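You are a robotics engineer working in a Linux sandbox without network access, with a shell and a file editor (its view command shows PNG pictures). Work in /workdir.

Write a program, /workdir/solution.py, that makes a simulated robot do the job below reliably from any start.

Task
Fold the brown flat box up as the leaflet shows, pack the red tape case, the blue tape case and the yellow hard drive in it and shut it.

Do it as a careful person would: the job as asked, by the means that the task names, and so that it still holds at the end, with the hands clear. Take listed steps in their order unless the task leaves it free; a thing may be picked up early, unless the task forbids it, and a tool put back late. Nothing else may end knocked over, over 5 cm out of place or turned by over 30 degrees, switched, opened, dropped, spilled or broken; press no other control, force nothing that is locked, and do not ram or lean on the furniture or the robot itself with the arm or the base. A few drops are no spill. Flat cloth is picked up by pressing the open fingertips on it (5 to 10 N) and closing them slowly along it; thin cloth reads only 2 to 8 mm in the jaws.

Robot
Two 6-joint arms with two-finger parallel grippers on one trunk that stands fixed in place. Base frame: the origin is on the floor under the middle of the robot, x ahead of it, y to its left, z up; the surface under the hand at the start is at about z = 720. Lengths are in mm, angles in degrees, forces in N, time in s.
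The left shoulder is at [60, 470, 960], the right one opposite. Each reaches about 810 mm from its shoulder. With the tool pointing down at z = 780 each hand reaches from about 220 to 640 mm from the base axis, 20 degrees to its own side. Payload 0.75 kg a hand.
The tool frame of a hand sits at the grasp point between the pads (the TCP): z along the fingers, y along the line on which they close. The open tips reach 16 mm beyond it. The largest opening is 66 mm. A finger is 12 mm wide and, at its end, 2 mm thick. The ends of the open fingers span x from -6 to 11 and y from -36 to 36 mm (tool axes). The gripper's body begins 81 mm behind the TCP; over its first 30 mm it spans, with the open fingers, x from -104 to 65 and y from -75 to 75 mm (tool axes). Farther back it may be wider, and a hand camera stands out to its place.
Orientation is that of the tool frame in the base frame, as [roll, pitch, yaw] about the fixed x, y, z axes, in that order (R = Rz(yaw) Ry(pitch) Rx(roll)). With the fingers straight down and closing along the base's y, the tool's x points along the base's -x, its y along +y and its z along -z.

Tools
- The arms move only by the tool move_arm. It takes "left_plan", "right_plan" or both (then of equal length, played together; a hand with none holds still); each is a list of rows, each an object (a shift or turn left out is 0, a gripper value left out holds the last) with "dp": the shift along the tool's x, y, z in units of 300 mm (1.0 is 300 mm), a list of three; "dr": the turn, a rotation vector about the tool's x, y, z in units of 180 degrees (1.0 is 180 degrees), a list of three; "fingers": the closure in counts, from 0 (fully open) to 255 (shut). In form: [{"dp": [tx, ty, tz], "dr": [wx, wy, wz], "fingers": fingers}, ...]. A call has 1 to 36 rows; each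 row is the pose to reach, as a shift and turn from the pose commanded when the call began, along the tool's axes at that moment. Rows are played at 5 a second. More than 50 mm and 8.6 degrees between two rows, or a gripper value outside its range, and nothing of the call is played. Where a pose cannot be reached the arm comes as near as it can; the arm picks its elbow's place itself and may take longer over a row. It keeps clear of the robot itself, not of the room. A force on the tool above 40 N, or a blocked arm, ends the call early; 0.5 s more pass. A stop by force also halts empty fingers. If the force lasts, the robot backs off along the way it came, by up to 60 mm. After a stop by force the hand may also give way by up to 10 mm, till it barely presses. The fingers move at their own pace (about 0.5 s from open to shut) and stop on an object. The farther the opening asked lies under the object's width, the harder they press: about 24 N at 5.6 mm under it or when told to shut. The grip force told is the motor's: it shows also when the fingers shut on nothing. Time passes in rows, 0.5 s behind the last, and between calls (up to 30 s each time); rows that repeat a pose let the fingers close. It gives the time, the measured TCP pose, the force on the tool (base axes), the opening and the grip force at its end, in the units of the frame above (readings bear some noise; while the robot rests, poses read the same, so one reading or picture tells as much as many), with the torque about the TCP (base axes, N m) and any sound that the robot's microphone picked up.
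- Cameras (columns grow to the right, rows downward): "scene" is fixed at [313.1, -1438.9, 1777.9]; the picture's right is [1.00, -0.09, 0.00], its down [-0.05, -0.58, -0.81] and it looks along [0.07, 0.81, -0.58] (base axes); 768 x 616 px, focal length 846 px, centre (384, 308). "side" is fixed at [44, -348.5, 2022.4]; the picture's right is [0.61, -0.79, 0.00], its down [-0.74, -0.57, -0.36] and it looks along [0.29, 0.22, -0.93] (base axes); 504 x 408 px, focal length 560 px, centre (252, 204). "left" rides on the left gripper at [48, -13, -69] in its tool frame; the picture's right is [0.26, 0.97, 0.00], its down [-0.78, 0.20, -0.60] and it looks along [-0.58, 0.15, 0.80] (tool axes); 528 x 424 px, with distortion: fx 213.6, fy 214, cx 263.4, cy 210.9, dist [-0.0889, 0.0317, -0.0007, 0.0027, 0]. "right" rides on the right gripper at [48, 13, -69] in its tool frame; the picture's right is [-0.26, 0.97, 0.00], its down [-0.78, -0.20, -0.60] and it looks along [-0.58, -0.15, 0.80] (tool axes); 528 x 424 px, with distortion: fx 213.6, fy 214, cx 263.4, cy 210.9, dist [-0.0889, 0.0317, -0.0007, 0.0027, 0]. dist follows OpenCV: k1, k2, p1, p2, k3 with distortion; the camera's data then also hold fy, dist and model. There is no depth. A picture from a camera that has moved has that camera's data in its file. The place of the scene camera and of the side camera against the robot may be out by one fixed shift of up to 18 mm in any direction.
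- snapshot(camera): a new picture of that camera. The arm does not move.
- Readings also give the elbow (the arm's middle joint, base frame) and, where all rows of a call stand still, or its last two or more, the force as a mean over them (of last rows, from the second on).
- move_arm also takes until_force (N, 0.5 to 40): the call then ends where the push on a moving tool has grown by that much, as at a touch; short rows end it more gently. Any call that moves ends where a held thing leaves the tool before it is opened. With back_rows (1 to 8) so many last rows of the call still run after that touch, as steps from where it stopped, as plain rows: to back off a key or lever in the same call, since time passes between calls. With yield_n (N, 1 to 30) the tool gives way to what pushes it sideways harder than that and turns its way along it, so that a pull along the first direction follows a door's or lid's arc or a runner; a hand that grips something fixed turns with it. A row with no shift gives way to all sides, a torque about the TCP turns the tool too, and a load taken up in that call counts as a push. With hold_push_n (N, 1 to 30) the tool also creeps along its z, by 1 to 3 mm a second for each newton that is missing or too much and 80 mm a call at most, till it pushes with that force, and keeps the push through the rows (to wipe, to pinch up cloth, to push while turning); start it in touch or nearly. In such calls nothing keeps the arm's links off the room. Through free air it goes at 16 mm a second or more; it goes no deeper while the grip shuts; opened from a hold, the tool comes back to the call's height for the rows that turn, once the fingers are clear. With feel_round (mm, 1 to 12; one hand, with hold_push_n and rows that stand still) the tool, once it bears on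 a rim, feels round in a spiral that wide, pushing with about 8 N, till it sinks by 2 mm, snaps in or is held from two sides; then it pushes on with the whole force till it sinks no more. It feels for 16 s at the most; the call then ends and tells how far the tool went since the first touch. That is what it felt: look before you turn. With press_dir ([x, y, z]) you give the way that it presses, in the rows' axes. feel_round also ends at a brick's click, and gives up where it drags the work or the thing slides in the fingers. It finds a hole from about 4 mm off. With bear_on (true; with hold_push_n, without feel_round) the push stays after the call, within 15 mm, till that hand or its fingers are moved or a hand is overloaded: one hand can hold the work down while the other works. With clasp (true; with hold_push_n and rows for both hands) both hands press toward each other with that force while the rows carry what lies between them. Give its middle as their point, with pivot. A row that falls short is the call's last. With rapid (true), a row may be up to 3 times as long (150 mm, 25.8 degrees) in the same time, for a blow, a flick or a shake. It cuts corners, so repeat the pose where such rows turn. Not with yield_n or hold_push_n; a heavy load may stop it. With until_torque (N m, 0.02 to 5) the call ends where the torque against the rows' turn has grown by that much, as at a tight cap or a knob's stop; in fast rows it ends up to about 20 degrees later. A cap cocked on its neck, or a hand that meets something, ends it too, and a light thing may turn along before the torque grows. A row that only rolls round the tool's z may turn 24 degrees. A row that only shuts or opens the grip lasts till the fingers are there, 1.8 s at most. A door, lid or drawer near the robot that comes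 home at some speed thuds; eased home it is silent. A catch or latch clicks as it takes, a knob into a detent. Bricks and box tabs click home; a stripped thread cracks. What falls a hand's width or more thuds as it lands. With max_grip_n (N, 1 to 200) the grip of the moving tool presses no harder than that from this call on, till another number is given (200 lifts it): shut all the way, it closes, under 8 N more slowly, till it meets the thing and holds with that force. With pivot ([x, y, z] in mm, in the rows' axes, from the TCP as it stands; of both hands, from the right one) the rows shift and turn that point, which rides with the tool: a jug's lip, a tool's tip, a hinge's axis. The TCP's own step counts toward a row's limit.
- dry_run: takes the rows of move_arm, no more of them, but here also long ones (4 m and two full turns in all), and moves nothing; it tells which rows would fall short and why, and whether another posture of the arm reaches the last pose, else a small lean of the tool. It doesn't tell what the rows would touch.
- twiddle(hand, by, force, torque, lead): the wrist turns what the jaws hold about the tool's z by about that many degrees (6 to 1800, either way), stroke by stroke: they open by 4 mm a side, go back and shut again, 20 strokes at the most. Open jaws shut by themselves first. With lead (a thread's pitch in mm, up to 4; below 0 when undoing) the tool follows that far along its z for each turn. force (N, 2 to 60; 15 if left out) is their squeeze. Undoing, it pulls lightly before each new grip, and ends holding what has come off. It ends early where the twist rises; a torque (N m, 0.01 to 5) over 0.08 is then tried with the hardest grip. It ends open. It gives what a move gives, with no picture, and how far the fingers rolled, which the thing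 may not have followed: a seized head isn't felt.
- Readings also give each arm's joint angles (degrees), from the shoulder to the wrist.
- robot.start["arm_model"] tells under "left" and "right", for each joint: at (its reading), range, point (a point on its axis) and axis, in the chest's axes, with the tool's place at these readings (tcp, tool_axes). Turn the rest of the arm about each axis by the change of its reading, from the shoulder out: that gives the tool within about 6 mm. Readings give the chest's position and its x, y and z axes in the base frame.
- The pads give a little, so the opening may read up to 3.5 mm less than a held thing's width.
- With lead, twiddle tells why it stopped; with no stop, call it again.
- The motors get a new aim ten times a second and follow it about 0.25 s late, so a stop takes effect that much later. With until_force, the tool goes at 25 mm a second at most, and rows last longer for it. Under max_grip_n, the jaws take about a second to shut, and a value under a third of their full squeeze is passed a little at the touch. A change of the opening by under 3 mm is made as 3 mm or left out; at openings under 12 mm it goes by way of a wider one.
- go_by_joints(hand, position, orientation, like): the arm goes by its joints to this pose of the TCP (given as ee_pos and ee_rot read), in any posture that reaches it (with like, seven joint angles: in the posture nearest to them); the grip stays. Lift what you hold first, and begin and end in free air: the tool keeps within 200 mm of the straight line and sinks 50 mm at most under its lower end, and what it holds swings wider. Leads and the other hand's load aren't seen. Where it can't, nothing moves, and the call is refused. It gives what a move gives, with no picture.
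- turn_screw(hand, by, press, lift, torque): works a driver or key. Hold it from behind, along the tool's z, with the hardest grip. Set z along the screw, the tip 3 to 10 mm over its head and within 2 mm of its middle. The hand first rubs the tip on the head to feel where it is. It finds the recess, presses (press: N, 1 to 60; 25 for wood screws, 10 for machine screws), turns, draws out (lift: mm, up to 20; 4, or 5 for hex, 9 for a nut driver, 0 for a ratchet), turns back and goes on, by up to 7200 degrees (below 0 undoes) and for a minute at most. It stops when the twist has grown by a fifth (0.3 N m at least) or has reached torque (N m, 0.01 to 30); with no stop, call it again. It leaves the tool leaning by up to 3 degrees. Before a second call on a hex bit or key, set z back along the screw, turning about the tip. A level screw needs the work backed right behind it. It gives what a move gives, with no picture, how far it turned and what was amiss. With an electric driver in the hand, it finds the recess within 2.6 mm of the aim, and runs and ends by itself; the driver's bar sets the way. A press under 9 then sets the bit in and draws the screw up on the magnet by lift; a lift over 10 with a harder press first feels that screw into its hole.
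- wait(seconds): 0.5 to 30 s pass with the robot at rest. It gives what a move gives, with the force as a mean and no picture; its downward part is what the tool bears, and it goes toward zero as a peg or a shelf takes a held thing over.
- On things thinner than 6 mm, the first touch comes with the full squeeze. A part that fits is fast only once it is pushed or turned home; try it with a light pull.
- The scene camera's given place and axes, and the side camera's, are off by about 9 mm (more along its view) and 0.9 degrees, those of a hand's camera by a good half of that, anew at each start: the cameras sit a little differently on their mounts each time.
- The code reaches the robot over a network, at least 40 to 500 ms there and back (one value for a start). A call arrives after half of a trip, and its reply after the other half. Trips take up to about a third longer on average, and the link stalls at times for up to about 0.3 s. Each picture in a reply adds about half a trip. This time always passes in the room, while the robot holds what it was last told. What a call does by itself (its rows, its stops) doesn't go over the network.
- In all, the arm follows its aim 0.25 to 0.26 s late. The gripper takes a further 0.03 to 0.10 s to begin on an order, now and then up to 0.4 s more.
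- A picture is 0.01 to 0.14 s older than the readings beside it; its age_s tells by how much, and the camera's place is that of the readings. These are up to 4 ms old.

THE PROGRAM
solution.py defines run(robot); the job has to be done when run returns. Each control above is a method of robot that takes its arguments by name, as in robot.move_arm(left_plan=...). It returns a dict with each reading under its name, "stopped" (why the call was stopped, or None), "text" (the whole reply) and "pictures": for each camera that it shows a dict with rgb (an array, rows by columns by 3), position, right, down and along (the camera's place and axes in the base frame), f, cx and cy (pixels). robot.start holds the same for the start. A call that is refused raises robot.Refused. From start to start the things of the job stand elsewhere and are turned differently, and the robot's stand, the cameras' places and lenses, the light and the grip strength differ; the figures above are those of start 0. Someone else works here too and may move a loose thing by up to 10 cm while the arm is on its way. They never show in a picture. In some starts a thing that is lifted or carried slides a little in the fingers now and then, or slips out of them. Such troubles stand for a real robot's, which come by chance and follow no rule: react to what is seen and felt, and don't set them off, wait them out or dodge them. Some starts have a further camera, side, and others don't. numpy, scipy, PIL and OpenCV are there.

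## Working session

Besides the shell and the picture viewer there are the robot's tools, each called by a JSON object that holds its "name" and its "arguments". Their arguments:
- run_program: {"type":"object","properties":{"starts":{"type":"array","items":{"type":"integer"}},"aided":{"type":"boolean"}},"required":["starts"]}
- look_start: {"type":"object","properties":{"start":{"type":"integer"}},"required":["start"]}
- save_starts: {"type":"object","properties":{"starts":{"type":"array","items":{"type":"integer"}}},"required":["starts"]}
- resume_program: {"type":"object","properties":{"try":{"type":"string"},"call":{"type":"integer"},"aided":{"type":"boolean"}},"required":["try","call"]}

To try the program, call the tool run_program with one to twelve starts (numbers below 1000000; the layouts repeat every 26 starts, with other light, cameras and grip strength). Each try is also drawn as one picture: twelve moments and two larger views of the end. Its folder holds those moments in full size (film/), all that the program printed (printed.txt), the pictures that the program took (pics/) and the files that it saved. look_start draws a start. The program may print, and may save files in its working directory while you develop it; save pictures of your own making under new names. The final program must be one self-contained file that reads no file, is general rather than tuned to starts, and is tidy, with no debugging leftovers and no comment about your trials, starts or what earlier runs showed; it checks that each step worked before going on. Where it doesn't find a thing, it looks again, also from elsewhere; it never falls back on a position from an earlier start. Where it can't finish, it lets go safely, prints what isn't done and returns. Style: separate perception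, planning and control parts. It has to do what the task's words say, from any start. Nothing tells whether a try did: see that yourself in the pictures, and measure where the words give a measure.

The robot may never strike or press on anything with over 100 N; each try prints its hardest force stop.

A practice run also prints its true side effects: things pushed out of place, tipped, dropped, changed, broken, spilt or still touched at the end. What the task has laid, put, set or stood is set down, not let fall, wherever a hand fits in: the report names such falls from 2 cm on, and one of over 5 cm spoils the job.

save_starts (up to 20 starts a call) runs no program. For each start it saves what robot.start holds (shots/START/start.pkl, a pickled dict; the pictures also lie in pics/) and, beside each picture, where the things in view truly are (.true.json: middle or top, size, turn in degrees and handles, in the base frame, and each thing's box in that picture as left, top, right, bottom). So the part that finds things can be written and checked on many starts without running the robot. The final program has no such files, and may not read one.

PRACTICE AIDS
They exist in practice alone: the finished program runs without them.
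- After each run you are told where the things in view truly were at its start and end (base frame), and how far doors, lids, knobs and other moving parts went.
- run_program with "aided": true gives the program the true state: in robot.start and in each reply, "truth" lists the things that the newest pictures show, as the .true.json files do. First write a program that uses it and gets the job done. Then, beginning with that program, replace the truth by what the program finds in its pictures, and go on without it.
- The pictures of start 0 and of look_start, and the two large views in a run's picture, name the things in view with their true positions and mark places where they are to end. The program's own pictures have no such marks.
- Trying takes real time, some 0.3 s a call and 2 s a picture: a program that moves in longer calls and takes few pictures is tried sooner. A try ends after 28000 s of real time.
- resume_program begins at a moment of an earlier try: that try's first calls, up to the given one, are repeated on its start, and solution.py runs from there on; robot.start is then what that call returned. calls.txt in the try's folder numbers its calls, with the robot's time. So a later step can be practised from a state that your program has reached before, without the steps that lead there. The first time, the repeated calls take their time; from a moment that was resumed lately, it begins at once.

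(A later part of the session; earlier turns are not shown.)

```bash
cd /workdir; cat src/50_motions.py
```

```text
# ======================================================================================================
# Planning: the motions of the hands, in the frame of the thing they work on
# ======================================================================================================

NO_PUSH = np.zeros(3)
HOVER = 55.0


class Key(NamedTuple):
    """A moment of a motion: the tool's pose, its opening, and the force that the tip at tool y = 'at' exerts."""
    pose: np.ndarray
    gap: float
    push: np.ndarray = NO_PUSH
    at: float = 0.0

    def moved(self, T):
        return self._replace(pose=T @ self.pose, push=T[:3, :3] @ self.push)

    def above(self, height):
        return self._replace(pose=raised(self.pose, height), push=NO_PUSH)

    def pressing(self, force):
        return self._replace(push=-UP * force)

    def toward(self, other, t):
        return Key(blend(self.pose, other.pose, t), *(a + (b - a) * t for a, b in zip(self[1:], other[1:])))


def backed_off(key, distance):
    return Key(key.pose @ pose([0, 0, -distance]), key.gap)


class Plan(NamedTuple):
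    """One way to do a step: the hand, the keys it passes (the first is where it hovers), what made them, and
    the panels that it must not touch."""
    side: str
    keys: list
    cost: float = 0.0
    style: object = None
    avoid: tuple = ()


class Jaws(NamedTuple):
    """Open jaws across a crease. Points are (out, up) from the crease; a positive tilt leans the hand inward."""
    crease: np.ndarray
    flip: int
    lean: float

    def inner_at(self, point, tilt, gap, push=(0, 0)):
        across = np.array([cos(tilt), 0, sin(tilt)])
        middle = np.array([point[0], 0, point[1] + 6 * abs(sin(self.lean))]) + across * gap / 2
        R = axes([sin(tilt), 0, -cos(tilt)], across * self.flip) @ ry(self.lean * self.flip)
        return Key(tips_at(middle, R), gap, np.array([push[0], 0.0, push[1]]), -self.flip * gap / 2).moved(self.crease)

    def outer_at(self, point, tilt, gap, push=(0, 0)):
        return self.inner_at(np.subtract(point, gap * heading(tilt)), tilt, gap, push)._replace(at=self.flip * gap / 2)

    def between(self, inner, outer, press=0.0):
        span = np.subtract(outer, inner)
        return self.inner_at(inner, atan2(span[1], span[0]), np.linalg.norm(span), (0, -press))


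def jaw_styles(crease, alongs, leans=(0, 15, -15)):
    """The ways to set jaws across a crease, each with its cost; the first place along it is the best."""
    for along, flip, lean in itertools.product(alongs, (1, -1), leans):
        yield Jaws(crease_frame(crease, along), flip, lean), abs(along - alongs[0]) / 15 + abs(lean) / 3


def on_flap(radius, angle):
    """A point of a flap's outer face."""
    return np.array([0, CARD / 2]) + radius * heading(angle) + CARD / 2 * heading(angle - 90)


# ---- one flap, one hand: the inner fingertip holds the box down and the outer one turns the flap

PRESS = 19.0
FLAT = 10.0         # up to this angle a flap's edge has to be pinched at the very tip
MOST_TILT = 49.0
FLAP_PLACES = {"side": (0, 30, -30), "wing": (205,), "tuck": (0, 40, -40), "top": (0, 20, -20)}


def flap_start(jaws, length, rest):
    """Jaws round a flap: one tip inside the crease, the other at the table beyond the flap's edge."""
    outer = on_flap(length, rest)[0] + 5
    return jaws.between((-7, CARD), (outer, 0)) if rest <= FLAT else jaws.between((max(outer - 64, -length), CARD), (outer, 2))


def flap_roll(jaws, length, rest, gap, end):
    """The hand rolls about the inner tip and closes, so that the flap's edge keeps its place on the outer finger.

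    'gap' is the opening at which that finger meets the edge. Gives the keys of the roll by the flap's angle.
    """
    inner = np.array([on_flap(length, rest)[0] - gap, CARD])
    first, end = length * sin(rest) - 2 * (rest > FLAT), rest + 46 if rest <= FLAT else end
    keys, tilt = {}, 0.0
    for angle in np.linspace(rest, end, int((end - rest) / 5) + 2):
        span = on_flap(length, angle) - inner
        depth = np.interp(angle, [rest, rest + 50], [first, min(first, -0.75 * inner[0], 0.35 * length)])
        sticking = atan2(span[1], span[0]) - np.degrees(np.arcsin(min(depth / np.linalg.norm(span), 1)))
        if sticking > MOST_TILT and angle < 98:
            break
        tilt = min(max(sticking, tilt), MOST_TILT) if keys else sticking
        gap, normal = span @ heading(tilt) - 0.078 * (span @ heading(tilt + 90)), heading(angle - 90)
        if angle - tilt > 80:
            gap = max(gap, (on_flap(0, angle) - inner) @ normal / (heading(tilt) @ normal))
        keys[angle] = jaws.inner_at(inner, tilt, gap, (-4, -PRESS - 2) if rest <= FLAT else (0, -PRESS))
    return keys


def flap_release(jaws, tool, gap):
    """From a tool pose and opening, the jaws open and right themselves while the inner tip holds the box.

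    A fingertip that is lifted off at a steep slant takes the card along. The fingers are quicker than the arm,
    so each opening comes one key late.
    """
    inner, outer = apply(inv(jaws.crease) @ tool, TIP + np.outer([-1, 1], [0, jaws.flip * max(gap, 1) / 2, 0]))
    tilt, steps = atan2(*(outer - inner)[[2, 0]]), np.linspace(0, 1, int(OPEN - gap) // 7 + 3)
    keys = [jaws.inner_at((inner[0], CARD), np.interp(t, [0.4, 1], [tilt, min(tilt, 28)]), gap + (OPEN - gap) * t, (0, -11))
            for t in steps]
    return [key._replace(gap=earlier.gap) for earlier, key in zip(keys[:1] + keys, keys + keys[-1:])]


def flap_plans(name, rest, end):
    length = flap_length(name)
    for jaws, cost in jaw_styles(name, FLAP_PLACES[name.split()[-1]]):
        start = flap_start(jaws, length, rest)
        roll = list(flap_roll(jaws, length, rest, start.gap - 5, end).values())
        free = flap_release(jaws, roll[-1].pose, roll[-1].gap)[-1]
        keys = [start.above(HOVER), start, *roll[::-5][::-1], free.above(HOVER)]
        yield from (Plan(side, keys, cost, jaws) for side in SIDES)


# ---- shut fingers as a stick: to hold the box down, to drag it, to shut the lid

def stick_styles(tilts, spins=(0, 90, 180, 270), bearings=range(0, 360, 45)):
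    """Orientations of a shut hand that leans by a tilt toward a bearing, each with its cost."""
    for tilt in tilts:
        for bearing, spin in itertools.product(bearings if tilt else (0, 45), spins):
            yield rz(bearing) @ ry(tilt) @ DOWN @ rz(spin), tilt / 10


def stick_on(point, R):
    """A shut hand whose tip just touches this point of a level face."""
    return Key(tips_at(np.asarray(point, float) + UP * 6 * abs(R[2, 0]), R), 0.0)


HOLD = 13.0


def hold_plans(places, sides=SIDES):
    """A stick on the box's floor, or on its front while that lies flat. The first place is the best."""
    for place in places:
        rank = np.linalg.norm(np.subtract(place, places[0])) / 25
        for R, cost in stick_styles((0, 22, 38)):
            key, walls = stick_on([*place, CARD], R), WALLS[:2 if place[1] < -70 else None]
            yield from (Plan(side, [key.above(HOVER + 15), key], cost + rank, None, walls) for side in sides)


# ---- an ear: jaws astride it turn with it. They push it low down, or the side wall would tip and jam it

EAR_END = 128.0


def ear_way(name, style, angles):
    across, along = -1 if "left" in name else 1, -1 if "front" in name else 1
    (lean, flip), keys = style, []
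    outward = lambda angle: np.array([across * cos(angle), along * sin(angle), 0])
    for angle in angles:
        R = lean @ axes(-UP, flip * outward(min(max(angle, 0.4 * angle - 5), 15 + 0.66 * angle)))
        gap = np.interp(angle, [-20, 20, 60, 100], [42, 28, 26, max(14, 44 * np.hypot(*lean[:2, 2]))])
        outer = np.array([101.5 * across, 73.2 * along, 9 + 6 * abs(R[2, 0])]) + 43 * outward(angle + 90) + 1.5 * outward(angle)
        keys.append(Key(tips_at(outer - flip * R[:, 1] * gap / 2, R), gap))
    return keys


def ear_plans(name, start):
    across, along = -1 if "left" in name else 1, -1 if "front" in name else 1
    for tilt, slant, flip in itertools.product((0, 15, 26, 35), (0, -15, -30, 12), (1, -1)):
        lean = from_rotvec(tilt * np.cross(UP, [across * sin(slant), along * cos(slant), 0]))
        keys = ear_way(name, (lean, flip), np.linspace(start, EAR_END, 5))
        for side in SIDES if tilt or not slant else ():
            yield Plan(side, [keys[0].above(HOVER + 10), *keys, keys[2].above(HOVER + 10)], tilt / 10 + abs(slant) / 20, (lean, flip))


# ---- a back ear has to stand square, or the back wall catches under it. A stick bends it on, once the sides are fast

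SQUARE_END = 169.0


def ear_squaring(name, R, angles):
    across = -1 if "left" in name else 1
    outward = lambda angle: np.array([across * cos(angle), sin(angle), 0])
    skin = (np.vstack([FINGER_SKIN, FINGER_SKIN * [1, -1, 1]]) - TIP) @ R.T
    skin = skin[skin[:, 2] < 19]
    return [Key(tips_at([101.5 * across, 73.2, 24] + 38 * outward(angle + 90)
                        + (CARD / 2 - (skin @ outward(angle)).min()) * outward(angle), R), 0.0) for angle in angles]


def ear_squaring_plans(name, rest):
    for R, cost in stick_styles((0, 20, 35)):
        keys = ear_squaring(name, R, np.linspace(rest - 16, SQUARE_END - 12, 4))
        keys = [keys[0].above(HOVER), *keys, keys[1].above(HOVER)]
        yield from (Plan(side, keys, cost, R, (PANELS[name].parent,)) for side in SIDES)


# ---- the front: wall, wall top and inner wall roll over the ears

FRONT_LEANS = (0, 12, -12, 24, -24, 34, -34)


def on_inner_wall(bend, radius):
    """A point of the inner wall's outer face while the front wall stands; 'bend' is that of both upper creases."""
    return (np.array([0, CARD / 2 + 42.9]) + 6.9 * heading(90 + min(bend, 90))
            + radius * heading(90 + bend) + CARD / 2 * heading(bend))


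def front_lift(jaws, top):
    """Jaws that hold the raised inner wall draw the front wall up from the table."""
    keys = []
    for angle in np.linspace(0, 60, 7):
        slope = max(top, 42) + angle * 0.8
        middle = np.array([0, CARD / 2]) + 42.9 * heading(angle) + 25 * heading(slope)
        keys.append(jaws.inner_at(middle - 15 * heading(slope - 90), slope - 90, 30.0, min(angle, 8) * heading(angle + 90)))
    return keys


def front_lift_plans(top):
    for jaws, cost in jaw_styles("front", (0, 20, -20), FRONT_LEANS):
        keys = front_lift(jaws, top)
        yield Plan("left", [backed_off(keys[0], 60), keys[0], keys[3], keys[-1], backed_off(keys[3], 50)], cost, jaws)


BACKING = 24.0      # the height at which a fingertip backs the standing front wall


def front_raise(jaws, rest):
    """Jaws that lean outward take the bent front between them, and the lower tip raises the wall."""
    tilt = np.interp(rest, [20, 50], [-32, -40])
    under = on_flap(41, rest) + 9 * heading(tilt)
    under[1] = max(under[1], 3.0)
    keys = [jaws.outer_at(under + back * heading(90 + tilt), tilt, OPEN) for back in (75, 20, 0)]
    for t in np.linspace(0, 1, 7):
        angle, radius = rest + (90 - rest) * t, np.interp(t, [0.3, 1], [33, BACKING])
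        push = min(0.3 + 3 * t, 1) * 240 / radius * heading(angle + 90) - 4 * t * heading(angle)
        keys.append(jaws.outer_at(on_flap(radius, angle), tilt + (-52 - tilt) * t, OPEN, push))
    return keys


ROLL_PUSHES = {60: (-10, -3), 80: (-8, -7), 100: (-6, -8), 120: (-4, -7)}


def front_roll(jaws):
    """The inner tip rolls the inner wall over, while the outer one backs the front wall."""
    keys = []
    for bend, (out, up) in ROLL_PUSHES.items():
        key = jaws.between(on_inner_wall(bend, np.interp(bend, [80, 120], [27, 32])), (CARD / 2, BACKING))
        keys.append(key._replace(push=jaws.crease[:3, :3] @ [out, 0, up], at=0.0))
    return keys


class Squeeze(NamedTuple):
    """The jaws take the rolled front near its foot, and draw the tabs over the floor into their slots.

    The inner tip has to stay on the wall's face: below the edge, the wall would wedge itself against the finger.
    """
    down: list
    shut: list
    rock: list
    seat: list

    @classmethod
    def of(cls, jaws, height=9.0):
        def key(middle, gap, push, tilt=0):
            return jaws.inner_at(np.add(middle, [0, height]) - gap / 2 * heading(tilt), tilt, gap, push)._replace(at=0.0)
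        return cls([key((-17, 12), 37, (-3, -7)), key((-13, 7), 29, (0, -8)), key((-10.5, 0), 24, (0, -8))],
                   [key((-8, 0), 18, (6, 0), -2), key((-5, 0), 0, (14, 0), -6)],
                   [key((-4, 0), 0, (14, 0), 2), key((-4, 0), 0, (14, 0), -10)],
                   [key((-4, -2), 0, (4, -11), 3)])


def front_plans(rest):
    for jaws, cost in jaw_styles("front", (0,), FRONT_LEANS):
        squeeze = Squeeze.of(jaws)
        keys = front_raise(jaws, rest)[::3] + front_roll(jaws)[::2] + squeeze.down[2:] + squeeze.seat
        yield Plan("left", keys + [keys[-1].above(HOVER)], cost, jaws)


# ---- the back wall and the lid

def lid_lift(style, angles):
    """Fingertips that pinch a wing carry the lid round the back wall's crease; the wing turns between them."""
    (across, flip, least), frame, keys = style[:3], crease_frame("back"), []
    for angle in angles:
        pinch, slope = np.array([0, CARD / 2]) + 125 * heading(angle) + 17 * heading(angle + 90), max(least, angle + 50)
        push = (3 * heading(angle) + 2.5 * heading(angle + 90)) * min(angle / 10, 1)
        R = axes([-cos(slope), 0, -sin(slope)], [0, flip, 0])
        keys.append(Key(tips_at([pinch[0], -96 * across, pinch[1]], R), 28.0, np.array([push[0], 0, push[1]])).moved(frame))
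    return keys


def lid_lift_plans(rest):
    for style in itertools.product((1, -1), (1, -1), (90, 72, 108), (90, 80, 70)):
        keys = lid_lift(style, np.linspace(rest, style[3], 4))
        keys = [backed_off(keys[0], HOVER), *keys, backed_off(keys[2], 45)]
        yield from (Plan(side, keys, abs(style[2] - 90) / 15 + (90 - style[3]) / 3, style) for side in SIDES)


def on_lid(turn, radius):
    """A point of the lid's outer face; 'turn' is the bend of the back wall's crease and the lid's together."""
    return (np.array([0, CARD / 2]) + 43.1 * heading(min(turn, 90)) + radius * heading(turn)
            + CARD / 2 * heading(turn - 90))


AJAR = 160.0        # here the wings are in, and the tuck flap can still pass over the front wall
LID_MOMENT = 320.0  # N mm


def lid_sweep(jaws, turns):
    """One fingertip takes the lid over, and slides toward its crease; the other comes to stand behind the back wall."""
    keys, tilt = [], -36
    for turn in turns:
        radius = np.interp(turn, [95, 130], [105, 45])
        gap = np.interp(turn, [105, 135], [0, (CARD / 2 + 1 - on_lid(AJAR, 45)[0]) / cos(tilt)])
        keys.append(jaws.inner_at(on_lid(turn, radius), tilt, gap, LID_MOMENT / radius * heading(turn + 90)))
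    return keys


def lid_sweep_plans(rest):
    for jaws, cost in jaw_styles("back", (0,)):
        keys = lid_sweep(jaws, np.linspace(rest - 22, AJAR, 6))
        yield Plan("right", [backed_off(keys[0], 110), *keys, backed_off(keys[-1], 50)], cost, jaws)


def turn_under(jaws, tool, gap):
    """How far the lid is turned while it bears on the inner fingertip of these jaws."""
    out, _, up = apply(inv(jaws.crease) @ tool, TIP - [0, jaws.flip * gap / 2, 0])
    return atan2(up - WALL - CARD / 2, out) % 360


TUCK_TILT, TUCK_RADIUS, TUCK_IN, TUCKED = -40.0, 22.0, 103.0, 169.0


def lid_corner(turn):
    """The tuck flap's crease, seen from the front wall's."""
    return np.array([-153.0, WALL]) + 143 * heading(180 - turn)


def on_tuck(jaws, turn, bend, spare=0.0, push=(0, 0)):
    """Jaws round the lid's corner: the outer tip is on the tuck flap, the inner one on the lid or 'spare' from it."""
    along, normal = 180 - turn - bend, heading(270 - turn)
    point = TUCK_RADIUS * heading(along) + CARD / 2 * heading(along + 90)
    gap = (TUCK_RADIUS + CARD / 2) / -(heading(TUCK_TILT) @ normal) + spare
    return jaws.outer_at(lid_corner(turn) + point, TUCK_TILT, gap, push)._replace(at=0.0)


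def on_shut_lid(jaws):
    return jaws.inner_at((-26, WALL + CARD / 2), -30, 0)


def stop_plans(tuck):
    """A shut hand that bears on the front wall's top, so that the box can neither tip nor slide. It can also tuck
    the flap in and press the lid home."""
    for jaws, cost in jaw_styles("front", (0,), FRONT_LEANS[:5]):
        key = jaws.inner_at((-2, WALL + CARD / 2), TUCK_TILT, 0)
        keys = [backed_off(key, 70), on_tuck(jaws, AJAR, tuck - 30, 16), on_tuck(jaws, TUCKED, TUCK_IN), on_shut_lid(jaws)]
        yield Plan("left", [key.above(HOVER), *keys, key], cost, jaws)


def lid_press_plans():
    for R, cost in stick_styles((0, 20, 35)):
        key = stick_on([0, -48, WALL + CARD / 2], R)
        yield from (Plan(side, [key.above(HOVER + 25), key], cost) for side in SIDES)


# ---- packing: the tape cases go in with room for the fingers, and are pushed apart for the drive

SLOTS = (50.0, -50.0)       # where the tape cases are set down, along the box's x
PACKED_Y = 3.0
SPREAD = 48.0
WING_ROOM = 89.0            # beyond this an item is in the way of a wing of the lid
DRAG, BOARD_DRAG = 7.0, 20.0        # the forces on an item and on the work board when they are drawn along


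def item_grips():
    """The ways to take an item across its width, in its own frame, each with its cost."""
    for lean, spin in itertools.product((0, 14, -14, 26, -26, 36, -36), (0, 180)):
        yield tips_at([0, 0, 8], ry(lean) @ DOWN @ rz(spin)), abs(lean) / 8


def carrying_way(start, goal, turn):
    """The poses of an item from where it lies to where it is to lie. It goes no higher than it must."""
    a, b = np.array([*start[:3, 3], place_of(start)[2]]), np.array([*goal[:3, 3], place_of(start)[2] + turn])
    near = max(1 - 150 / np.linalg.norm(b[:2] - a[:2]), 0)
    stops = [(0, 0, a[2]), (0, 0, a[2] + 26), (near / 2, 0.4, TABLE + 46), (near, 0.8, TABLE + 60), (1, 1, TABLE + 60),
             (1, 1, b[2])]
    return [lying([*(a + (b - a) * t)[:2], a[3] + turn * u], z) for t, u, z in stops]


def carry_plans(scene, name, goal):
    """Plans in the box's frame that take an item to a goal, which it may reach either way round."""
    start = inv(scene.box) @ scene.items[name]
    least = wrap(place_of(goal)[2] - place_of(start)[2], 180)
    for (grip, cost), turn in itertools.product(item_grips(), (least, least - 180 * np.sign(least))):
        way = [inv(scene.box) @ T @ grip for T in carrying_way(scene.items[name], scene.box @ goal, turn)]
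        keys = [Key(raised(way[0], HOVER), OPEN), *(Key(T, 60.0) for T in way), Key(raised(way[-1], HOVER + 10), 60.0)]
        yield from (Plan(side, keys, cost + abs(turn) / 60, (grip, turn), ("lid", "tuck")) for side in SIDES)


def spread_plans():
    for grip, cost in item_grips():
        key = Key(lying([0, PACKED_Y, 90], CARD) @ grip, SPREAD)
        yield from (Plan(side, [key.above(HOVER + 10), key], cost, None, ("lid", "tuck")) for side in SIDES)


def item_sticks(name):
    """The ways to set a stick on an item, in its own frame, each with its cost."""
    return [(stick_on(UP * ITEM_SIZES[name][2], R), cost) for R, cost in stick_styles((0, 22, 32, 40))]


def board_grips():
    """The ways to set open fingertips on the work board astride an item, in its frame, each with its cost."""
    return [(Key(raised(grip, 6 * abs(grip[2, 0]) - 8), OPEN), cost) for grip, cost in item_grips()]


def drag_plans(scene, name, shift, touches):
    """Plans in the box's frame that draw a hand along from one of these touches at an item."""
    start, end = (inv(scene.box) @ pose(way) @ scene.items[name] for way in (0, shift))
    for touch, cost in touches:
        keys = [touch.moved(start).above(HOVER), touch.moved(start), touch.moved(end).above(26), touch.moved(end).above(HOVER)]
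        yield from (Plan(side, keys, cost, touch, tuple(CREASES)) for side in SIDES)


# ---- a standing wall as a handle

def wall_grip(jaws, angle):
    """Jaws astride a wall; they set it upright as they shut."""
    upright = np.clip(angle, 84, 94)
    return jaws.outer_at(on_flap(24, upright) + (11 + 0.6 * max(upright - angle, 0)) * heading(upright - 90), upright - 90,
                         25 + 0.6 * abs(upright - angle))


def wall_grip_plans(scene):
    for name in ("right side", "left side"):
        if scene.angles[name] > 62:
            for jaws, cost in jaw_styles(name, (0, 35, -35), (0, 20, -20)):
                key = wall_grip(jaws, scene.angles[name])
                yield from (Plan(side, [key.above(HOVER), key], cost) for side in SIDES)


# ---- looking: the fingers hide the lower half of a hand's picture

CAMERA = np.array([48.0, 0.0, -70.0])
SIGHT = unit([-0.3, 0, 1])


def look_plans(target, distances=(250, 200), tilts=(0, 20, 38, 52)):
    """Open hands whose cameras look at a point. The style of each is the camera's place."""
    for (R, cost), distance in itertools.product(stick_styles(tilts), distances):
        eye = np.asarray(target, float) - R @ SIGHT * distance
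        key = Key(pose(eye - R @ CAMERA, R), OPEN)
        yield from (Plan(side, [key], cost / 4 + (distances[0] - distance) / 25, eye, tuple(PANELS)) for side in SIDES)
```

```bash
cd /workdir; cat src/80_fold.py src/90_run.py
```

```text
# ======================================================================================================
# The job
# ======================================================================================================

SQUEEZE, EDGE_PINCH = 8, 11
PINCH_DEPTHS = {"side": 4.0, "top": 4.0, "wing": 5.0, "tuck": 6.0}     # a flat flap is held by jaws so much narrower
MOST_LEAD = 22.0    # so far a hand may aim beyond the front wall
SETTING = 8.0       # seconds for which a crease is held bent, so that it springs back less


LOCKED = {"front": 89.0, "top": 81.0, "inner": 97.0, **dict.fromkeys(["left side", "right side", "left front ear", "right front ear"], 90.0)}
SPRUNG = dict(zip(FRONT, FRONT_RESTS[0]))


def spring_back(angle):
    """Where a crease comes to rest after it has been bent to this angle."""
    return max(0.62 * angle - 8, 0.0)


class Folder(Worker):
    """The folding steps of the leaflet."""

    def bend_to(self, name, goal, attempt, what, tries):
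        """Works on a crease until it rests at a goal. An attempt that ends just short of the goal lowers it a little."""
        def lenient():
            nonlocal goal
            attempt()
            goal -= 1.5 * (goal - 8 < self.scene.bend(name) < goal)

        self.until(lambda: self.scene.bend(name) >= goal, lenient, what, tries, FRONT if name == "front" else (name,))

    # ---- sides, wings and the tuck flap

    def fold_flap(self, name, goal, end):
        def attempt():
            plan = self.hands.prepare(Step(list(flap_plans(name, self.scene.bend(name), end))))
            self.roll_flap(plan.side, plan.style, name, end)
            self.hands.inspect(name)

        self.bend_to(name, goal, attempt, f"fold the {name} up", 14)

    def fold_sides(self):
        for name in ("right side", "left side"):
            self.fold_flap(name, 85, 160)

    def crease_lid_flaps(self):
        """The wings and the tuck flap are bent while the lid lies flat, where a finger can hold it down."""
        for name in ("right wing", "left wing"):
            self.fold_flap(name, 87, 150)
        self.fold_flap("tuck", 45, 100)
        self.scene.fast.update(["right wing", "left wing", "tuck"])

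    def roll_flap(self, side, jaws, name, end):
        arm, length, rest = self.rig.arms[side], flap_length(name), max(self.scene.bend(name), 0.0)
        start = flap_start(jaws, length, rest)
        self.hands.land(side, start.moved(self.scene.box), press=9 if rest <= FLAT else 14)
        try:
            roll = flap_roll(jaws, length, rest, start.gap - 5, end)
            if rest <= FLAT:
                self.lift_flat_flap(side, jaws, name, rest)
            else:
                self.turn_raised_flap(side, roll)
            self.expect(name, max(spring_back(max(roll)), rest), max(roll))
        except Mishap as mishap:
            print(f"the {name}: {mishap}")
        arm.wanted_gap = arm.gap
        if arm.gap > 14 or rest > FLAT:
            self.release_flap(side, jaws)
        self.hands.rise(side)

    def release_flap(self, side, jaws):
        """Hands that still have the flap between their fingers would take the box along, so this is seen through."""
        arm = self.rig.arms[side]
        for _ in range(3):
            try:
                keys = flap_release(jaws, inv(self.scene.box) @ arm.pose, min(arm.gap, OPEN))
                return self.rig.follow(side, self.hands.on_box(keys), max_grip_n=200)
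            except Mishap as mishap:
                print(f"letting a flap go: {mishap}")
                arm.wanted_gap = arm.gap

    def expect(self, name, bend, furthest):
        """Notes where a flap should have come to rest. The ears of a side that was laid on the floor stand out."""
        self.angles[name] += bend - self.scene.bend(name)
        if furthest > 140:
            self.angles.update({ear: -35.0 for ear in EARS if PANELS[ear].parent == name})

    def lift_flat_flap(self, side, jaws, name, rest):
        """The jaws feel for the edge gently, and then keep their opening, so that they cannot snap shut."""
        arm, length = self.rig.arms[side], flap_length(name)
        self.rig.grip(side, 0, force=EDGE_PINCH, rows=1)
        if arm.gap < length - 5:
            raise Mishap("the finger missed the edge")
        keys = self.hands.on_box(flap_roll(jaws, length, rest, arm.gap, 180).values())
        out = (self.scene.box @ jaws.crease)[:3, 0]
        shift = pose(out * ((apply(arm.pose, TIP) - apply(keys[0].pose, TIP)) @ out))
        self.scene.box, keys = shift @ self.scene.box, [key.moved(shift) for key in keys]
        self.rig.follow(side, keys[:2], turn=3, fingers=False)
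        if arm.gap < length - 6:
            raise Mishap("the edge slipped")
        arm.wanted_gap = arm.gap - PINCH_DEPTHS[name.split()[-1]]
        self.rig.follow(side, keys[2:], turn=9, fingers=False, max_grip_n=200)

    def turn_raised_flap(self, side, roll):
        tight = lambda low, high, by: self.hands.on_box([key._replace(gap=key.gap - by) for angle, key in roll.items()
                                                         if low <= angle < high])
        self.rig.follow(side, tight(0, 113, 5), turn=5, max_grip_n=SQUEEZE)
        if max(roll) >= 113:
            self.rig.follow(side, tight(113, 180, 2.5), max_grip_n=200)
            self.rig.call("wait", seconds=SETTING)

    # ---- the ears

    def ear_step(self, name):
        return Step(list(ear_plans(name, self.ear_start(name))), HOLDS + FRONT_HOLDS)

    def ear_start(self, name):
        """An angle that is safely outside an ear. A side wall that leans out takes the ear's top along."""
        lean = max(90 - self.angles[PANELS[name].parent], 0)
        return self.angles[name] - np.interp(self.angles[name], [0, 40], [20 + lean, 14])

    def fold_ears(self):
        def attempt():
            plan = self.hands.prepare(*(self.ear_step(ear) for ear in ears[ears.index(name):]))
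            way = lambda *span: self.hands.on_box(ear_way(name, plan.style, np.linspace(*span)))
            keys = way(self.ear_start(name), EAR_END, 14)
            self.rig.grip(plan.side, keys[0].gap, rows=1)
            self.rig.follow(plan.side, [keys[0].above(HOVER + 10), keys[0].above(15)], step=20)
            self.rig.follow(plan.side, keys, dwell=10)
            back = way(EAR_END, 62, 5)
            self.rig.follow(plan.side, back + [back[-1].above(HOVER + 10)], step=20)
            self.angles[name] = 78.0
            self.hands.inspect(name)

        ears = sorted(EARS, key=lambda name: "front" in name)
        for name in ears:
            self.bend_to(name, 62, attempt, f"turn the {name} in", 6)
        self.hands.let_go()

    # ---- the front

    def front_rolled(self):
        return self.angles["front"] > 80 and self.scene.bend("top") > 160

    def close_front(self):
        """The front holds only once its tabs have clicked home."""
        def attempt():
            if self.angles["front"] < 16:
                self.fold_flap("top", 56, 122)
                self.bend_to("front", 16, self.lift_front, "lift the front wall", 5)
            rest = min(self.angles["front"], SPRUNG["front"])
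            jaws = self.hands.prepare(Step(list(front_plans(rest)), REAR_HOLDS)).style
            self.roll_front(jaws, rest)
            self.seat_front(jaws)
            self.hands.inspect(*FRONT)

        self.rig.heard = ""
        self.until(lambda: self.front_rolled() and "click" in self.rig.heard, attempt, "lock the front wall", 7, FRONT)
        self.angles.update(LOCKED)
        self.scene.fast.update(LOCKED)

    def lift_front(self):
        top = self.scene.bend("top")
        jaws = self.hands.prepare(Step(list(front_lift_plans(top)), REAR_HOLDS), Step(list(front_plans(28)), REAR_HOLDS)).style
        keys = self.hands.on_box(front_lift(jaws, top))
        self.rig.grip("left", keys[0].gap, rows=1)
        self.rig.follow("left", [backed_off(keys[0], 60), keys[0]], step=15)
        self.rig.grip("left", 0)
        self.rig.follow("left", keys[1:] + keys[-1:] * 5 + [keys[4], backed_off(keys[3], 0)], step=8, fingers=False)
        self.rig.grip("left", 34, rows=2)
        self.rig.follow("left", [backed_off(keys[3], 50)], step=20, fingers=False)
        self.angles.update(front=28.0, top=min(self.angles["top"], 62))
        self.hands.inspect("front", "top")

    def roll_front(self, jaws, rest):
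        """The wall has to stand upright while the inner wall is bent. So the hand aims farther in by as much as it lags."""
        rig, arm, crease = self.rig, self.rig.arms["left"], self.scene.box @ jaws.crease
        raising, rolling = self.hands.on_box(front_raise(jaws, rest)), self.hands.on_box(front_roll(jaws))
        lag = lambda: apply(inv(crease) @ arm.pose, TIP + [0, jaws.flip * arm.gap / 2, 0])[0] - CARD / 2
        follow = lambda keys: rig.follow("left", [key.moved(pose(-crease[:3, 0] * lead)) for key in keys], step=8)
        rig.grip("left", OPEN, rows=1)
        rig.follow("left", raising[:2], step=20)
        rig.settle("left", 2.0)
        self.angles.update(SPRUNG)
        lead = 0.0
        for keys in (raising[2:], rolling[:2], rolling[2:]):
            follow(keys)
            last = np.inf
            while 3 < lag() < last - 0.7 and lead < MOST_LEAD:
                last, lead = lag(), min(lead + lag(), MOST_LEAD)
                follow(keys[-1:])
            lead += min(lag() + 1, 0)
            if lag() > 9:
                raise Mishap("the front wall does not stand up")

    def seat_front(self, jaws):
        """The tabs drop into their slots under the press, or as the jaws ease. These open before the hand stops
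        pressing, or it would lever the box up."""
        rig, arm = self.rig, self.rig.arms["left"]
        follow = lambda keys, **options: rig.follow("left", self.hands.on_box(keys), **options)
        for height in (9, 7, 11, 8):
            squeeze = Squeeze.of(jaws, height)
            follow(squeeze.down, step=4, dwell=1)
            rig.settle("left", 2.5)
            follow(squeeze.shut, step=3, dwell=3)
            for _ in range(5):
                if 11 < arm.gap < 25:
                    follow(squeeze.rock, step=4, dwell=2)
            if arm.gap < 14:
                self.angles.update(LOCKED)
                follow(squeeze.seat, step=4, dwell=2)
                rig.grip("left", 0, force=12)
            else:
                follow([squeeze.seat[0].pressing(4)])
            rig.grip("left", max(arm.gap + 8, 22))
            if "click" in rig.heard:
                break
        self.hands.rise("left", 30)

    # ---- the back wall and the lid

    def square_back_ears(self):
        def attempt():
            plan = self.hands.prepare(Step(list(ear_squaring_plans(name, self.angles[name])), HOLDS))
            way = lambda *span: self.hands.on_box(ear_squaring(name, plan.style, np.linspace(*span)))
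            end = next(ends)
            keys = way(self.angles[name] - 16, end, 10)
            self.hands.land(plan.side, keys[0], within=2)
            self.rig.follow(plan.side, keys[1:])
            self.rig.settle(plan.side, 2)
            back = way(end, 76, 6)
            self.rig.follow(plan.side, back + [back[-1].above(HOVER)], step=20)
            self.angles[name] = 92.0
            self.hands.inspect(name)

        for name in ("right back ear", "left back ear"):
            ends = iter(SQUARE_END + np.array([0, 5, 8, 8, 8]))
            self.bend_to(name, 85, attempt, f"square the {name}", 5)

    def raise_lid(self):
        def attempt():
            rest = self.angles["back"]
            plan = self.hands.prepare(Step(list(lid_lift_plans(rest)), HOLDS))
            side, end = plan.side, plan.style[3]
            way = lambda *span: self.hands.on_box(lid_lift(plan.style, np.linspace(*span)))
            first = way(rest, rest, 1)[0]._replace(push=NO_PUSH)
            self.rig.grip(side, first.gap, rows=1)
            self.rig.follow(side, [backed_off(first, HOVER), first], step=20)
            self.rig.grip(side, 0, force=16)
            self.rig.follow(side, way(rest, end, 12)[1:], step=20, fingers=False, dwell=10)
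            back = [key._replace(push=NO_PUSH) for key in way(end, spring_back(end), 5)]
            self.rig.follow(side, back, step=20, fingers=False)
            self.rig.grip(side, first.gap, rows=2)
            self.rig.follow(side, [backed_off(back[-1], 45)], step=20)
            self.angles["back"] = spring_back(end)
            self.hands.inspect("back", "lid")

        self.bend_to("back", 25, attempt, "raise the back wall", 5)
        self.hands.let_go()

    def lid_turn(self):
        return self.angles["back"] + self.angles["lid"]

    def shut(self):
        attempt = lambda: self.press_lid() if self.lid_turn() > AJAR + 4 else self.lower_lid()
        self.until(lambda: self.lid_turn() > 176, attempt, "shut the lid", 7, ("back", "lid", "tuck"))

    def lower_lid(self):
        hands, rig, rest, right = self.hands, self.rig, self.lid_turn(), self.rig.arms["right"]
        jaws = hands.prepare(Step(list(lid_sweep_plans(rest)), list(stop_plans(self.angles["tuck"])))).style
        way = lambda *span: hands.on_box(lid_sweep(jaws, np.linspace(*span)))
        keys, plan, stop = way(rest - 22, 142, 16), hands.hold, rig.arms["left"].key.above(0)
        rig.grip("right", 0, rows=1)
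        rig.follow("right", [backed_off(keys[0], 110), keys[0].above(0), *keys[1:]], step=15)
        hands.hold = None
        rig.follow("left", [stop, stop.above(4), backed_off(stop.above(4), 70)], step=20)
        aim = AJAR - 6
        for _ in range(4):
            rig.follow("right", way(aim, aim, 1), step=4)
            turn = turn_under(jaws, inv(self.scene.box) @ right.pose, right.gap)
            if AJAR - 7 < turn < AJAR + 2:
                break
            aim += AJAR - 3 - turn
        self.angles.update(back=90.0, lid=turn - 90)
        self.tuck_in(plan.style, jaws)

    def tuck_in(self, jaws, sweeping):
        """The left hand bends the tuck flap in against the right one, and takes the lid down with it."""
        rig, rest, turn, box = self.rig, self.angles["tuck"], self.lid_turn(), self.scene.box
        left, right, across, extra = rig.arms["left"], rig.arms["right"], box[:3, 1], 0.0
        backstop = right.key

        def push(*keys, **options):
            keys = [key.moved(pose(across * extra) @ box) for key in keys]
            stops = [backstop._replace(push=-across * (key.push @ across) - 3 * UP) for key in keys]
            rig.follow_both({"left": keys, "right": stops}, step=5, **options)

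        clear = on_tuck(jaws, turn, rest - 30, 16).moved(box)
        rig.grip("left", clear.gap, rows=1)
        rig.follow("left", [backed_off(clear, 30), clear], step=20)
        rig.settle("left", 2.5)
        push(on_tuck(jaws, turn, rest, 16), on_tuck(jaws, turn, (rest + TUCK_IN) / 2, 16, (-9, -3)),
             on_tuck(jaws, AJAR, TUCK_IN, 0, (-11, -3)), dwell=2)
        for _ in range(3):
            short = (right.miss - left.miss) @ across - extra
            if short < 2.5:
                break
            extra += short
            push(on_tuck(jaws, AJAR, TUCK_IN, 0, (-11, -3)))
        for _ in range(3):
            push(on_tuck(jaws, TUCKED, TUCK_IN, 0, (-11, -6)))
            if left.miss[2] < 7:
                break
            extra += 4
            push(on_tuck(jaws, AJAR, TUCK_IN, 0, (-11, -3)))
        key, home = left.key.above(0), on_shut_lid(jaws).moved(box)
        behind = self.hands.on_box(lid_sweep(sweeping, [TUCKED - 3]))[0]
        rig.follow_both({"left": [key.above(2), backed_off(key.above(2), 34)], "right": [backstop.above(0), behind]})
        rig.grip("left", 0)
        rig.follow("left", [home.above(42), home.above(24)], step=20)
        rig.follow("left", [home.above(12).pressing(6), home.pressing(12)], step=5)
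        rig.call("wait", seconds=30)
        rig.follow("right", [right.key.above(0), backed_off(right.key, 45)])
        self.release_lid("left")

    def release_lid(self, side):
        self.hands.rise(side)
        self.angles.update(back=88.0, lid=91.0, tuck=88.0)
        self.hands.inspect("back", "lid", "tuck")

    def press_lid(self):
        plan = self.hands.prepare(Step(list(lid_press_plans())))
        key = self.hands.on_box(plan.keys)[-1]
        self.rig.grip(plan.side, 0, rows=1)
        self.rig.follow(plan.side, [key.above(HOVER + 25), key.above(35)], step=20)
        self.rig.follow(plan.side, [key.above(20).pressing(6), key.pressing(14)], step=5)
        self.rig.call("wait", seconds=20)
        self.release_lid(plan.side)


HOLDS = list(hold_plans([(0, 0), (0, -40), (0, 45), (45, 0), (-45, 0), (50, -35), (-50, -35)]))
FRONT_HOLDS = [plan._replace(cost=plan.cost + 5) for plan in hold_plans([(0, -98), (0, -145), (50, -145), (-50, -145)], ["left"])]
REAR_HOLDS = list(hold_plans([(0, 30), (0, 48), (40, 40), (-40, 40)], ["right"]))
def job(hands):
    """The steps of the job, in their order."""
    folder = Folder(hands)
    return {"look round": Surveyor(hands).survey, "fold the sides up": folder.fold_sides,
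            "turn the ears in": folder.fold_ears, "lock the front wall": folder.close_front,
            "bend the lid's flaps": folder.crease_lid_flaps, "square the back ears": folder.square_back_ears,
            "raise the back wall": folder.raise_lid, "pack the box": Packer(hands).pack, "shut the box": folder.shut}


def run(robot):
    rig, scene = Rig(robot), Scene()
    hands = Hands(rig, Eyes(rig, scene, robot.start), scene)
    steps = job(hands)
    try:
        for what, step in list(steps.items()):
            step()
            del steps[what]
        print("The box is folded, packed and shut.")
    except (Stuck, Mishap) as trouble:
        print(f"Stopped: {trouble}. Not done: {', '.join(steps)}.")
    hands.retire()
```

```bash
cd /workdir; cat src/70_hands.py
```

```text
class Hands:
    """The moves that all steps share: going to the work, landing, holding the box down and sliding it."""

    def __init__(self, rig, eyes, scene):
        self.rig, self.eyes, self.scene = rig, eyes, scene
        self.arms = rig.arms
        self.hold = None        # the plan of the hand that holds the box down
        self.board_home = None  # where the work board belongs, while it is drawn aside

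    def on_box(self, keys):
        return [key.moved(self.scene.box) for key in keys]

    def travel(self, side, q, item=None):
        arm = self.arms[side]
        if np.abs(q - arm.aim - arm.offset).max() > 1.5:
            for stop in route(side, arm.joints, q, arm.gap, self.scene, self.arms[OTHER[side]].shape, item):
                self.rig.jump(side, stop)

    def park(self, side):
        self.travel(side, joints_for(side, PARK[side]))

    def clear_of(self, choice):
        """Parks the other hand if it is idle and in the way of a plan."""
        other = OTHER[choice.plan.side]
        if not (self.hold and self.hold.side == other) and choice.shape.distance_to_arm(self.arms[other].shape) < 55:
            self.park(other)

    def go_to(self, choice, item=None):
        """Takes a hand to where its plan hovers."""
        self.clear_of(choice)
        self.travel(choice.plan.side, choice.joints[0], item)

    def land(self, side, key, press=0.0, within=1.5):
        """Comes down on a key from where the hand hovers."""
        if abs(key.gap - self.arms[side].wanted_gap) > 6:
            self.rig.grip(side, key.gap, rows=2)
        self.rig.follow(side, [key.above(HOVER), key.above(8)], step=20, max_grip_n=200)
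        self.rig.settle(side, within)
        self.rig.follow(side, [key.above(4), key] + [key.pressing(press)] * (press > 0), step=4)

    def rise(self, side, gap=None, height=HOVER):
        key = self.arms[side].key.above(0)
        free = key._replace(gap=key.gap if gap is None else gap)
        self.rig.follow(side, [key, key.above(3), free.above(6), free.above(12), free.above(height)], step=20, max_grip_n=200)

    def let_go(self):
        if self.hold:
            side, self.hold = self.hold.side, None
            self.rise(side, height=HOVER + 15)

    def recover(self, touched):
        """After a mishap: frees the hands and looks again."""
        self.come_free()
        try:
            self.inspect(*touched)
        except Mishap as mishap:
            print(f"looking again: {mishap}")

    def retire(self):
        """Frees the hands and takes them away from the work."""
        self.come_free()
        for side in SIDES * 2:
            try:
                self.park(side)
            except Mishap as mishap:
                print(f"parking the {side} hand: {mishap}")

    def come_free(self):
        """Opens the hands that are at the work, and draws them back and up; one that holds the box goes last."""
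        holding, self.hold = self.hold and self.hold.side, None
        for side in sorted(SIDES, key=lambda side: side == holding):
            if self.near_box(side):
                for back in (35, 0):
                    with contextlib.suppress(Mishap):
                        self.withdraw(side, back)
                        break

    def near_box(self, side):
        fingers = self.arms[side].shape.fingers
        return fingers[:, 2].min() < TABLE + 70 or min(block.distance(fingers).min() for block in self.scene.panel_blocks(PANELS)) < 25

    def withdraw(self, side, back):
        arm = self.arms[side]
        self.rig.follow(side, [arm.key.above(0)], fingers=False)
        self.rig.grip(side, min(arm.gap + 18, OPEN))
        key = backed_off(arm.key, back)
        self.rig.follow(side, [key, key.above(max(TABLE + 90 - apply(key.pose, TIP)[2], 15))], step=15)

    def spares_hold(self, choice):
        return not self.hold or (choice.plan.side != self.hold.side and choice.shape.distance_to_arm(self.arms[self.hold.side].shape) > 25)

    def look_round(self, target, creases, read):
        """Looks at a point of the box's frame, from one place after another, until the views can be read."""
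        views, been = [], []
        for _ in range(4):
            shunned = np.vstack([*been, self.arms[self.hold.side].shape.hand if self.hold else np.zeros((0, 3))])
            plans = self.with_travel(view_plans(self.scene, target, creases, shunned))
            choice = next(filter(self.spares_hold, Options(plans, self.scene).ranked(self.scene)), None)
            if choice:
                self.go_to(choice)
                if self.arms[choice.plan.side].gap < OPEN - 12:
                    self.rig.grip(choice.plan.side, OPEN, rows=1)
                been.append(apply(self.scene.box, choice.plan.style))
            views += self.eyes.views_of(apply(self.scene.box, target))
            if read(views):
                return True
            if not choice or len(been) > 1:
                self.let_go()
        return False

    def inspect(self, *touched):
        """Measures the box's place and its creases, above all those that were just worked on."""
        for wide in (False, True):
            if self.look_round(middle_of(self.scene, touched), touched, lambda views: self.eyes.study_box(views, touched, wide)):
                return
            if not self.eyes.box_lost:
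                return print("the pictures leave doubt about the box")
            for side in SIDES:
                self.park(side)
        raise Stuck("the box cannot be made out")

    def find_item(self, name):
        """Measures where an item lies; if it is not where it was, looks all over the table."""
        scene = self.scene
        last = [apply(inv(scene.box), scene.items[name][:3, 3])] if name in scene.items else []
        for target in last + [[0, y, 0] for y in (-300, -100, 150)]:
            if self.look_round(np.array(target), (), lambda views: self.eyes.place_item(name, views)):
                return
        raise Stuck(f"the {name} is not to be seen")

    def with_travel(self, plans):
        """The same plans, dearer by the way that each hand has to go."""
        def way(plan):
            distance, angle = apart(self.arms[plan.side].pose, self.scene.box @ plan.keys[0].pose)
            return min(distance / 150 + angle / 30, 3.0)
        return [plan._replace(cost=plan.cost + way(plan)) for plan in plans]

    def pick(self, step, needed=0.0):
        """Picks the plans of a step, keeping the present hold if it will do. None if there are none."""
        step = step._replace(work=self.with_travel(step.plans(self.scene)))
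        keeping = any(plan is self.hold for plan in step.hold)
        return (keeping and Chooser(step._replace(hold=[self.hold]), self.scene).pick(self.scene, 3)
                or Chooser(step, self.scene).pick(self.scene, needed))

    def prepare(self, step, *later):
        """Makes room for a step, and if it can for later ones too; sets the holding hand and brings the working
        one over its work. Gives that hand's plan."""
        moves, looks = 0, 0
        while moves < 5 and looks < 5:
            pick = self.pick(step, SCANT)
            if not pick or pick.room < (2 if moves == 0 else 0 if moves < 3 else SCANT):
                if (later and self.make_room(room_for(self.scene, [step, *later])) or self.make_room(room_for(self.scene, [step]))
                        or not pick and (self.draw_board_aside(step) or self.make_room(room_for(self.scene, [step]), SCANT))):
                    moves += 1
                    continue
            if not pick:
                raise OutOfReach("no hand can get at the work")
            planned, looks = self.scene.pose_of(step.item), looks + 1
            if not (pick.hold and pick.hold.plan is self.hold):
                self.let_go()
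                if pick.hold and not self.take_hold(pick.hold, planned, looks > 2):
                    continue
            if self.arrive(pick.work, planned, step.item, looks > 2):
                return pick.work.plan
            self.let_go()
        raise Mishap("things do not stay where they are seen")

    def arrive(self, choice, planned, item=None, trusting=False):
        """Takes a hand over its work and looks. Tells whether the box, or the item, is still where it was.

        If the box cannot be made out from there, it is looked at from elsewhere, unless that has just been done.
        """
        self.go_to(choice, item)
        views = self.eyes.views_of(apply(self.arms[choice.plan.side].pose, TIP + [0, 0, HOVER]))
        if item and not self.eyes.place_item(item, views) and not trusting:
            self.find_item(item)
            return False
        if not item and not self.eyes.check_box(views) and not trusting:
            self.inspect()
            return False
        distance, angle = apart(planned, self.scene.pose_of(item))
        return distance < 14 and angle < (8 if item else 4)

    def take_hold(self, choice, planned, trusting):
        if not self.arrive(choice, planned, trusting=trusting):
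            return False
        self.land(choice.plan.side, self.on_box(choice.plan.keys)[-1], press=HOLD, within=4)
        self.hold = choice.plan
        return True

    def find_room(self, scene, rating, least=0.0):
        grips = list(wall_grip_plans(scene))
        return better_place(scene, rating, self.with_travel(grips or FLOOR_HANDLES), bool(grips), least)

    def make_room(self, rating, least=0.0):
        """Slides the box to the nearest place that a rating gives enough room. Tells whether there is one."""
        found = self.find_room(self.scene, rating, least)
        if found:
            way, choice = found
            self.let_go()
            if self.arrive(choice, self.scene.box):
                key = choice.plan.keys[1]
                self.slide_box(choice.plan.side, key, way, press=0 if key.gap else HOLD)
        return bool(found)

    def slide_box(self, side, key, way, press):
        self.land(side, key.moved(self.scene.box), press=press, within=3)
        if not press:
            self.rig.grip(side, 0)
        self.rig.follow(side, [key.pressing(press).moved(lying(place)) for place in way], step=16, turn=4, fingers=False)
        self.scene.move_box(lying(way[-1]))
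        self.rig.grip(side, key.gap, rows=2)
        self.rise(side)
        self.inspect()

    def drag(self, name, shift, touches, force):
        """Sets a hand on an item or beside it, and draws along what it presses on."""
        plan = self.prepare(Step(lambda there: list(drag_plans(there, name, shift, touches)), item=name))
        start = plan.style.moved(self.scene.items[name])
        self.land(plan.side, start, press=force, within=2)
        self.rig.follow(plan.side, [start.moved(pose(shift)).pressing(force)], step=6)
        self.rise(plan.side)

    def draw_board_aside(self, step):
        """Where the work board leaves a step no room, it is drawn aside for a while. Tells whether that helps."""
        scene = self.scene
        if step.item or self.board_home or len(scene.on_board()) < len(ITEM_SIZES):
            return False
        for shift in board_shifts(scene):
            there = copy.deepcopy(scene)
            there.move_board(pose(shift))
            if self.find_room(there, room_for(there, [step])):
                self.board_home = scene.bystanders["board"]
                self.draw_board(self.board_home.pose[:3, 3] + shift)
                return True
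        return False

    def draw_board(self, goal):
        """Draws the work board toward a goal. The outermost item on it shows how far it has come."""
        scene = self.scene
        if len(scene.on_board()) < 2:
            raise Mishap("the work board cannot be made out")
        (handle, *_, witness), shift = scene.on_board(), goal - scene.bystanders["board"].pose[:3, 3]
        self.find_item(witness)
        self.drag(handle, shift, board_grips(), BOARD_DRAG)
        scene.move_board(pose(shift))
        expected = scene.items[witness]
        self.find_item(witness)
        seen, scene.items[witness] = scene.items[witness], expected
        scene.move_board(lying(place_of(seen)) @ inv(lying(place_of(expected))))


FLOOR_HANDLES = [plan for plan in hold_plans([(0, 0), (60, 0)]) if plan.cost < 3.5]


class Worker:
    """What the parts of the job share."""

    def __init__(self, hands):
        self.hands, self.rig, self.eyes, self.scene = hands, hands.rig, hands.eyes, hands.scene
        self.angles = hands.scene.angles

    def until(self, done, attempt, what, tries, touched=()):
        """Repeats an attempt, which may touch some creases, until the pictures show that it is done."""
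        for _ in range(tries):
            if done():
                return
            try:
                attempt()
            except Mishap as mishap:
                print(f"{what}: {mishap}")
                self.hands.recover(touched)
        if not done():
            raise Stuck(f"could not {what}")


class Surveyor(Worker):
    """The first look round: it calibrates arms and cameras on the flat blank, and finds the other things."""

    def survey(self):
        self.mapped = False
        self.until(lambda: self.mapped, self.attempt, "make out the flat box", 3)
        for name in ITEM_SIZES:
            if name not in self.scene.items:
                self.hands.find_item(name)

    def attempt(self):
        hands, eyes = self.hands, self.eyes
        found = eyes.find_blank()
        for side in SIDES:
            hands.park(side)
        if not found:
            return eyes.begin_survey()
        eyes.calibrate_by(*eyes.fixed)
        eyes.find_leaflet()
        for side in SIDES:
            for choice in survey_choices(self.scene, side, 7):
                hands.travel(side, choice.joints[0])
                eyes.calibrate_by(side)
            hands.park(side)
        eyes.calibrate_by(*eyes.fixed)
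        if not eyes.blank_stayed() or not eyes.calibrated():
            return eyes.begin_survey()
        eyes.map_table()
        self.mapped = True
```

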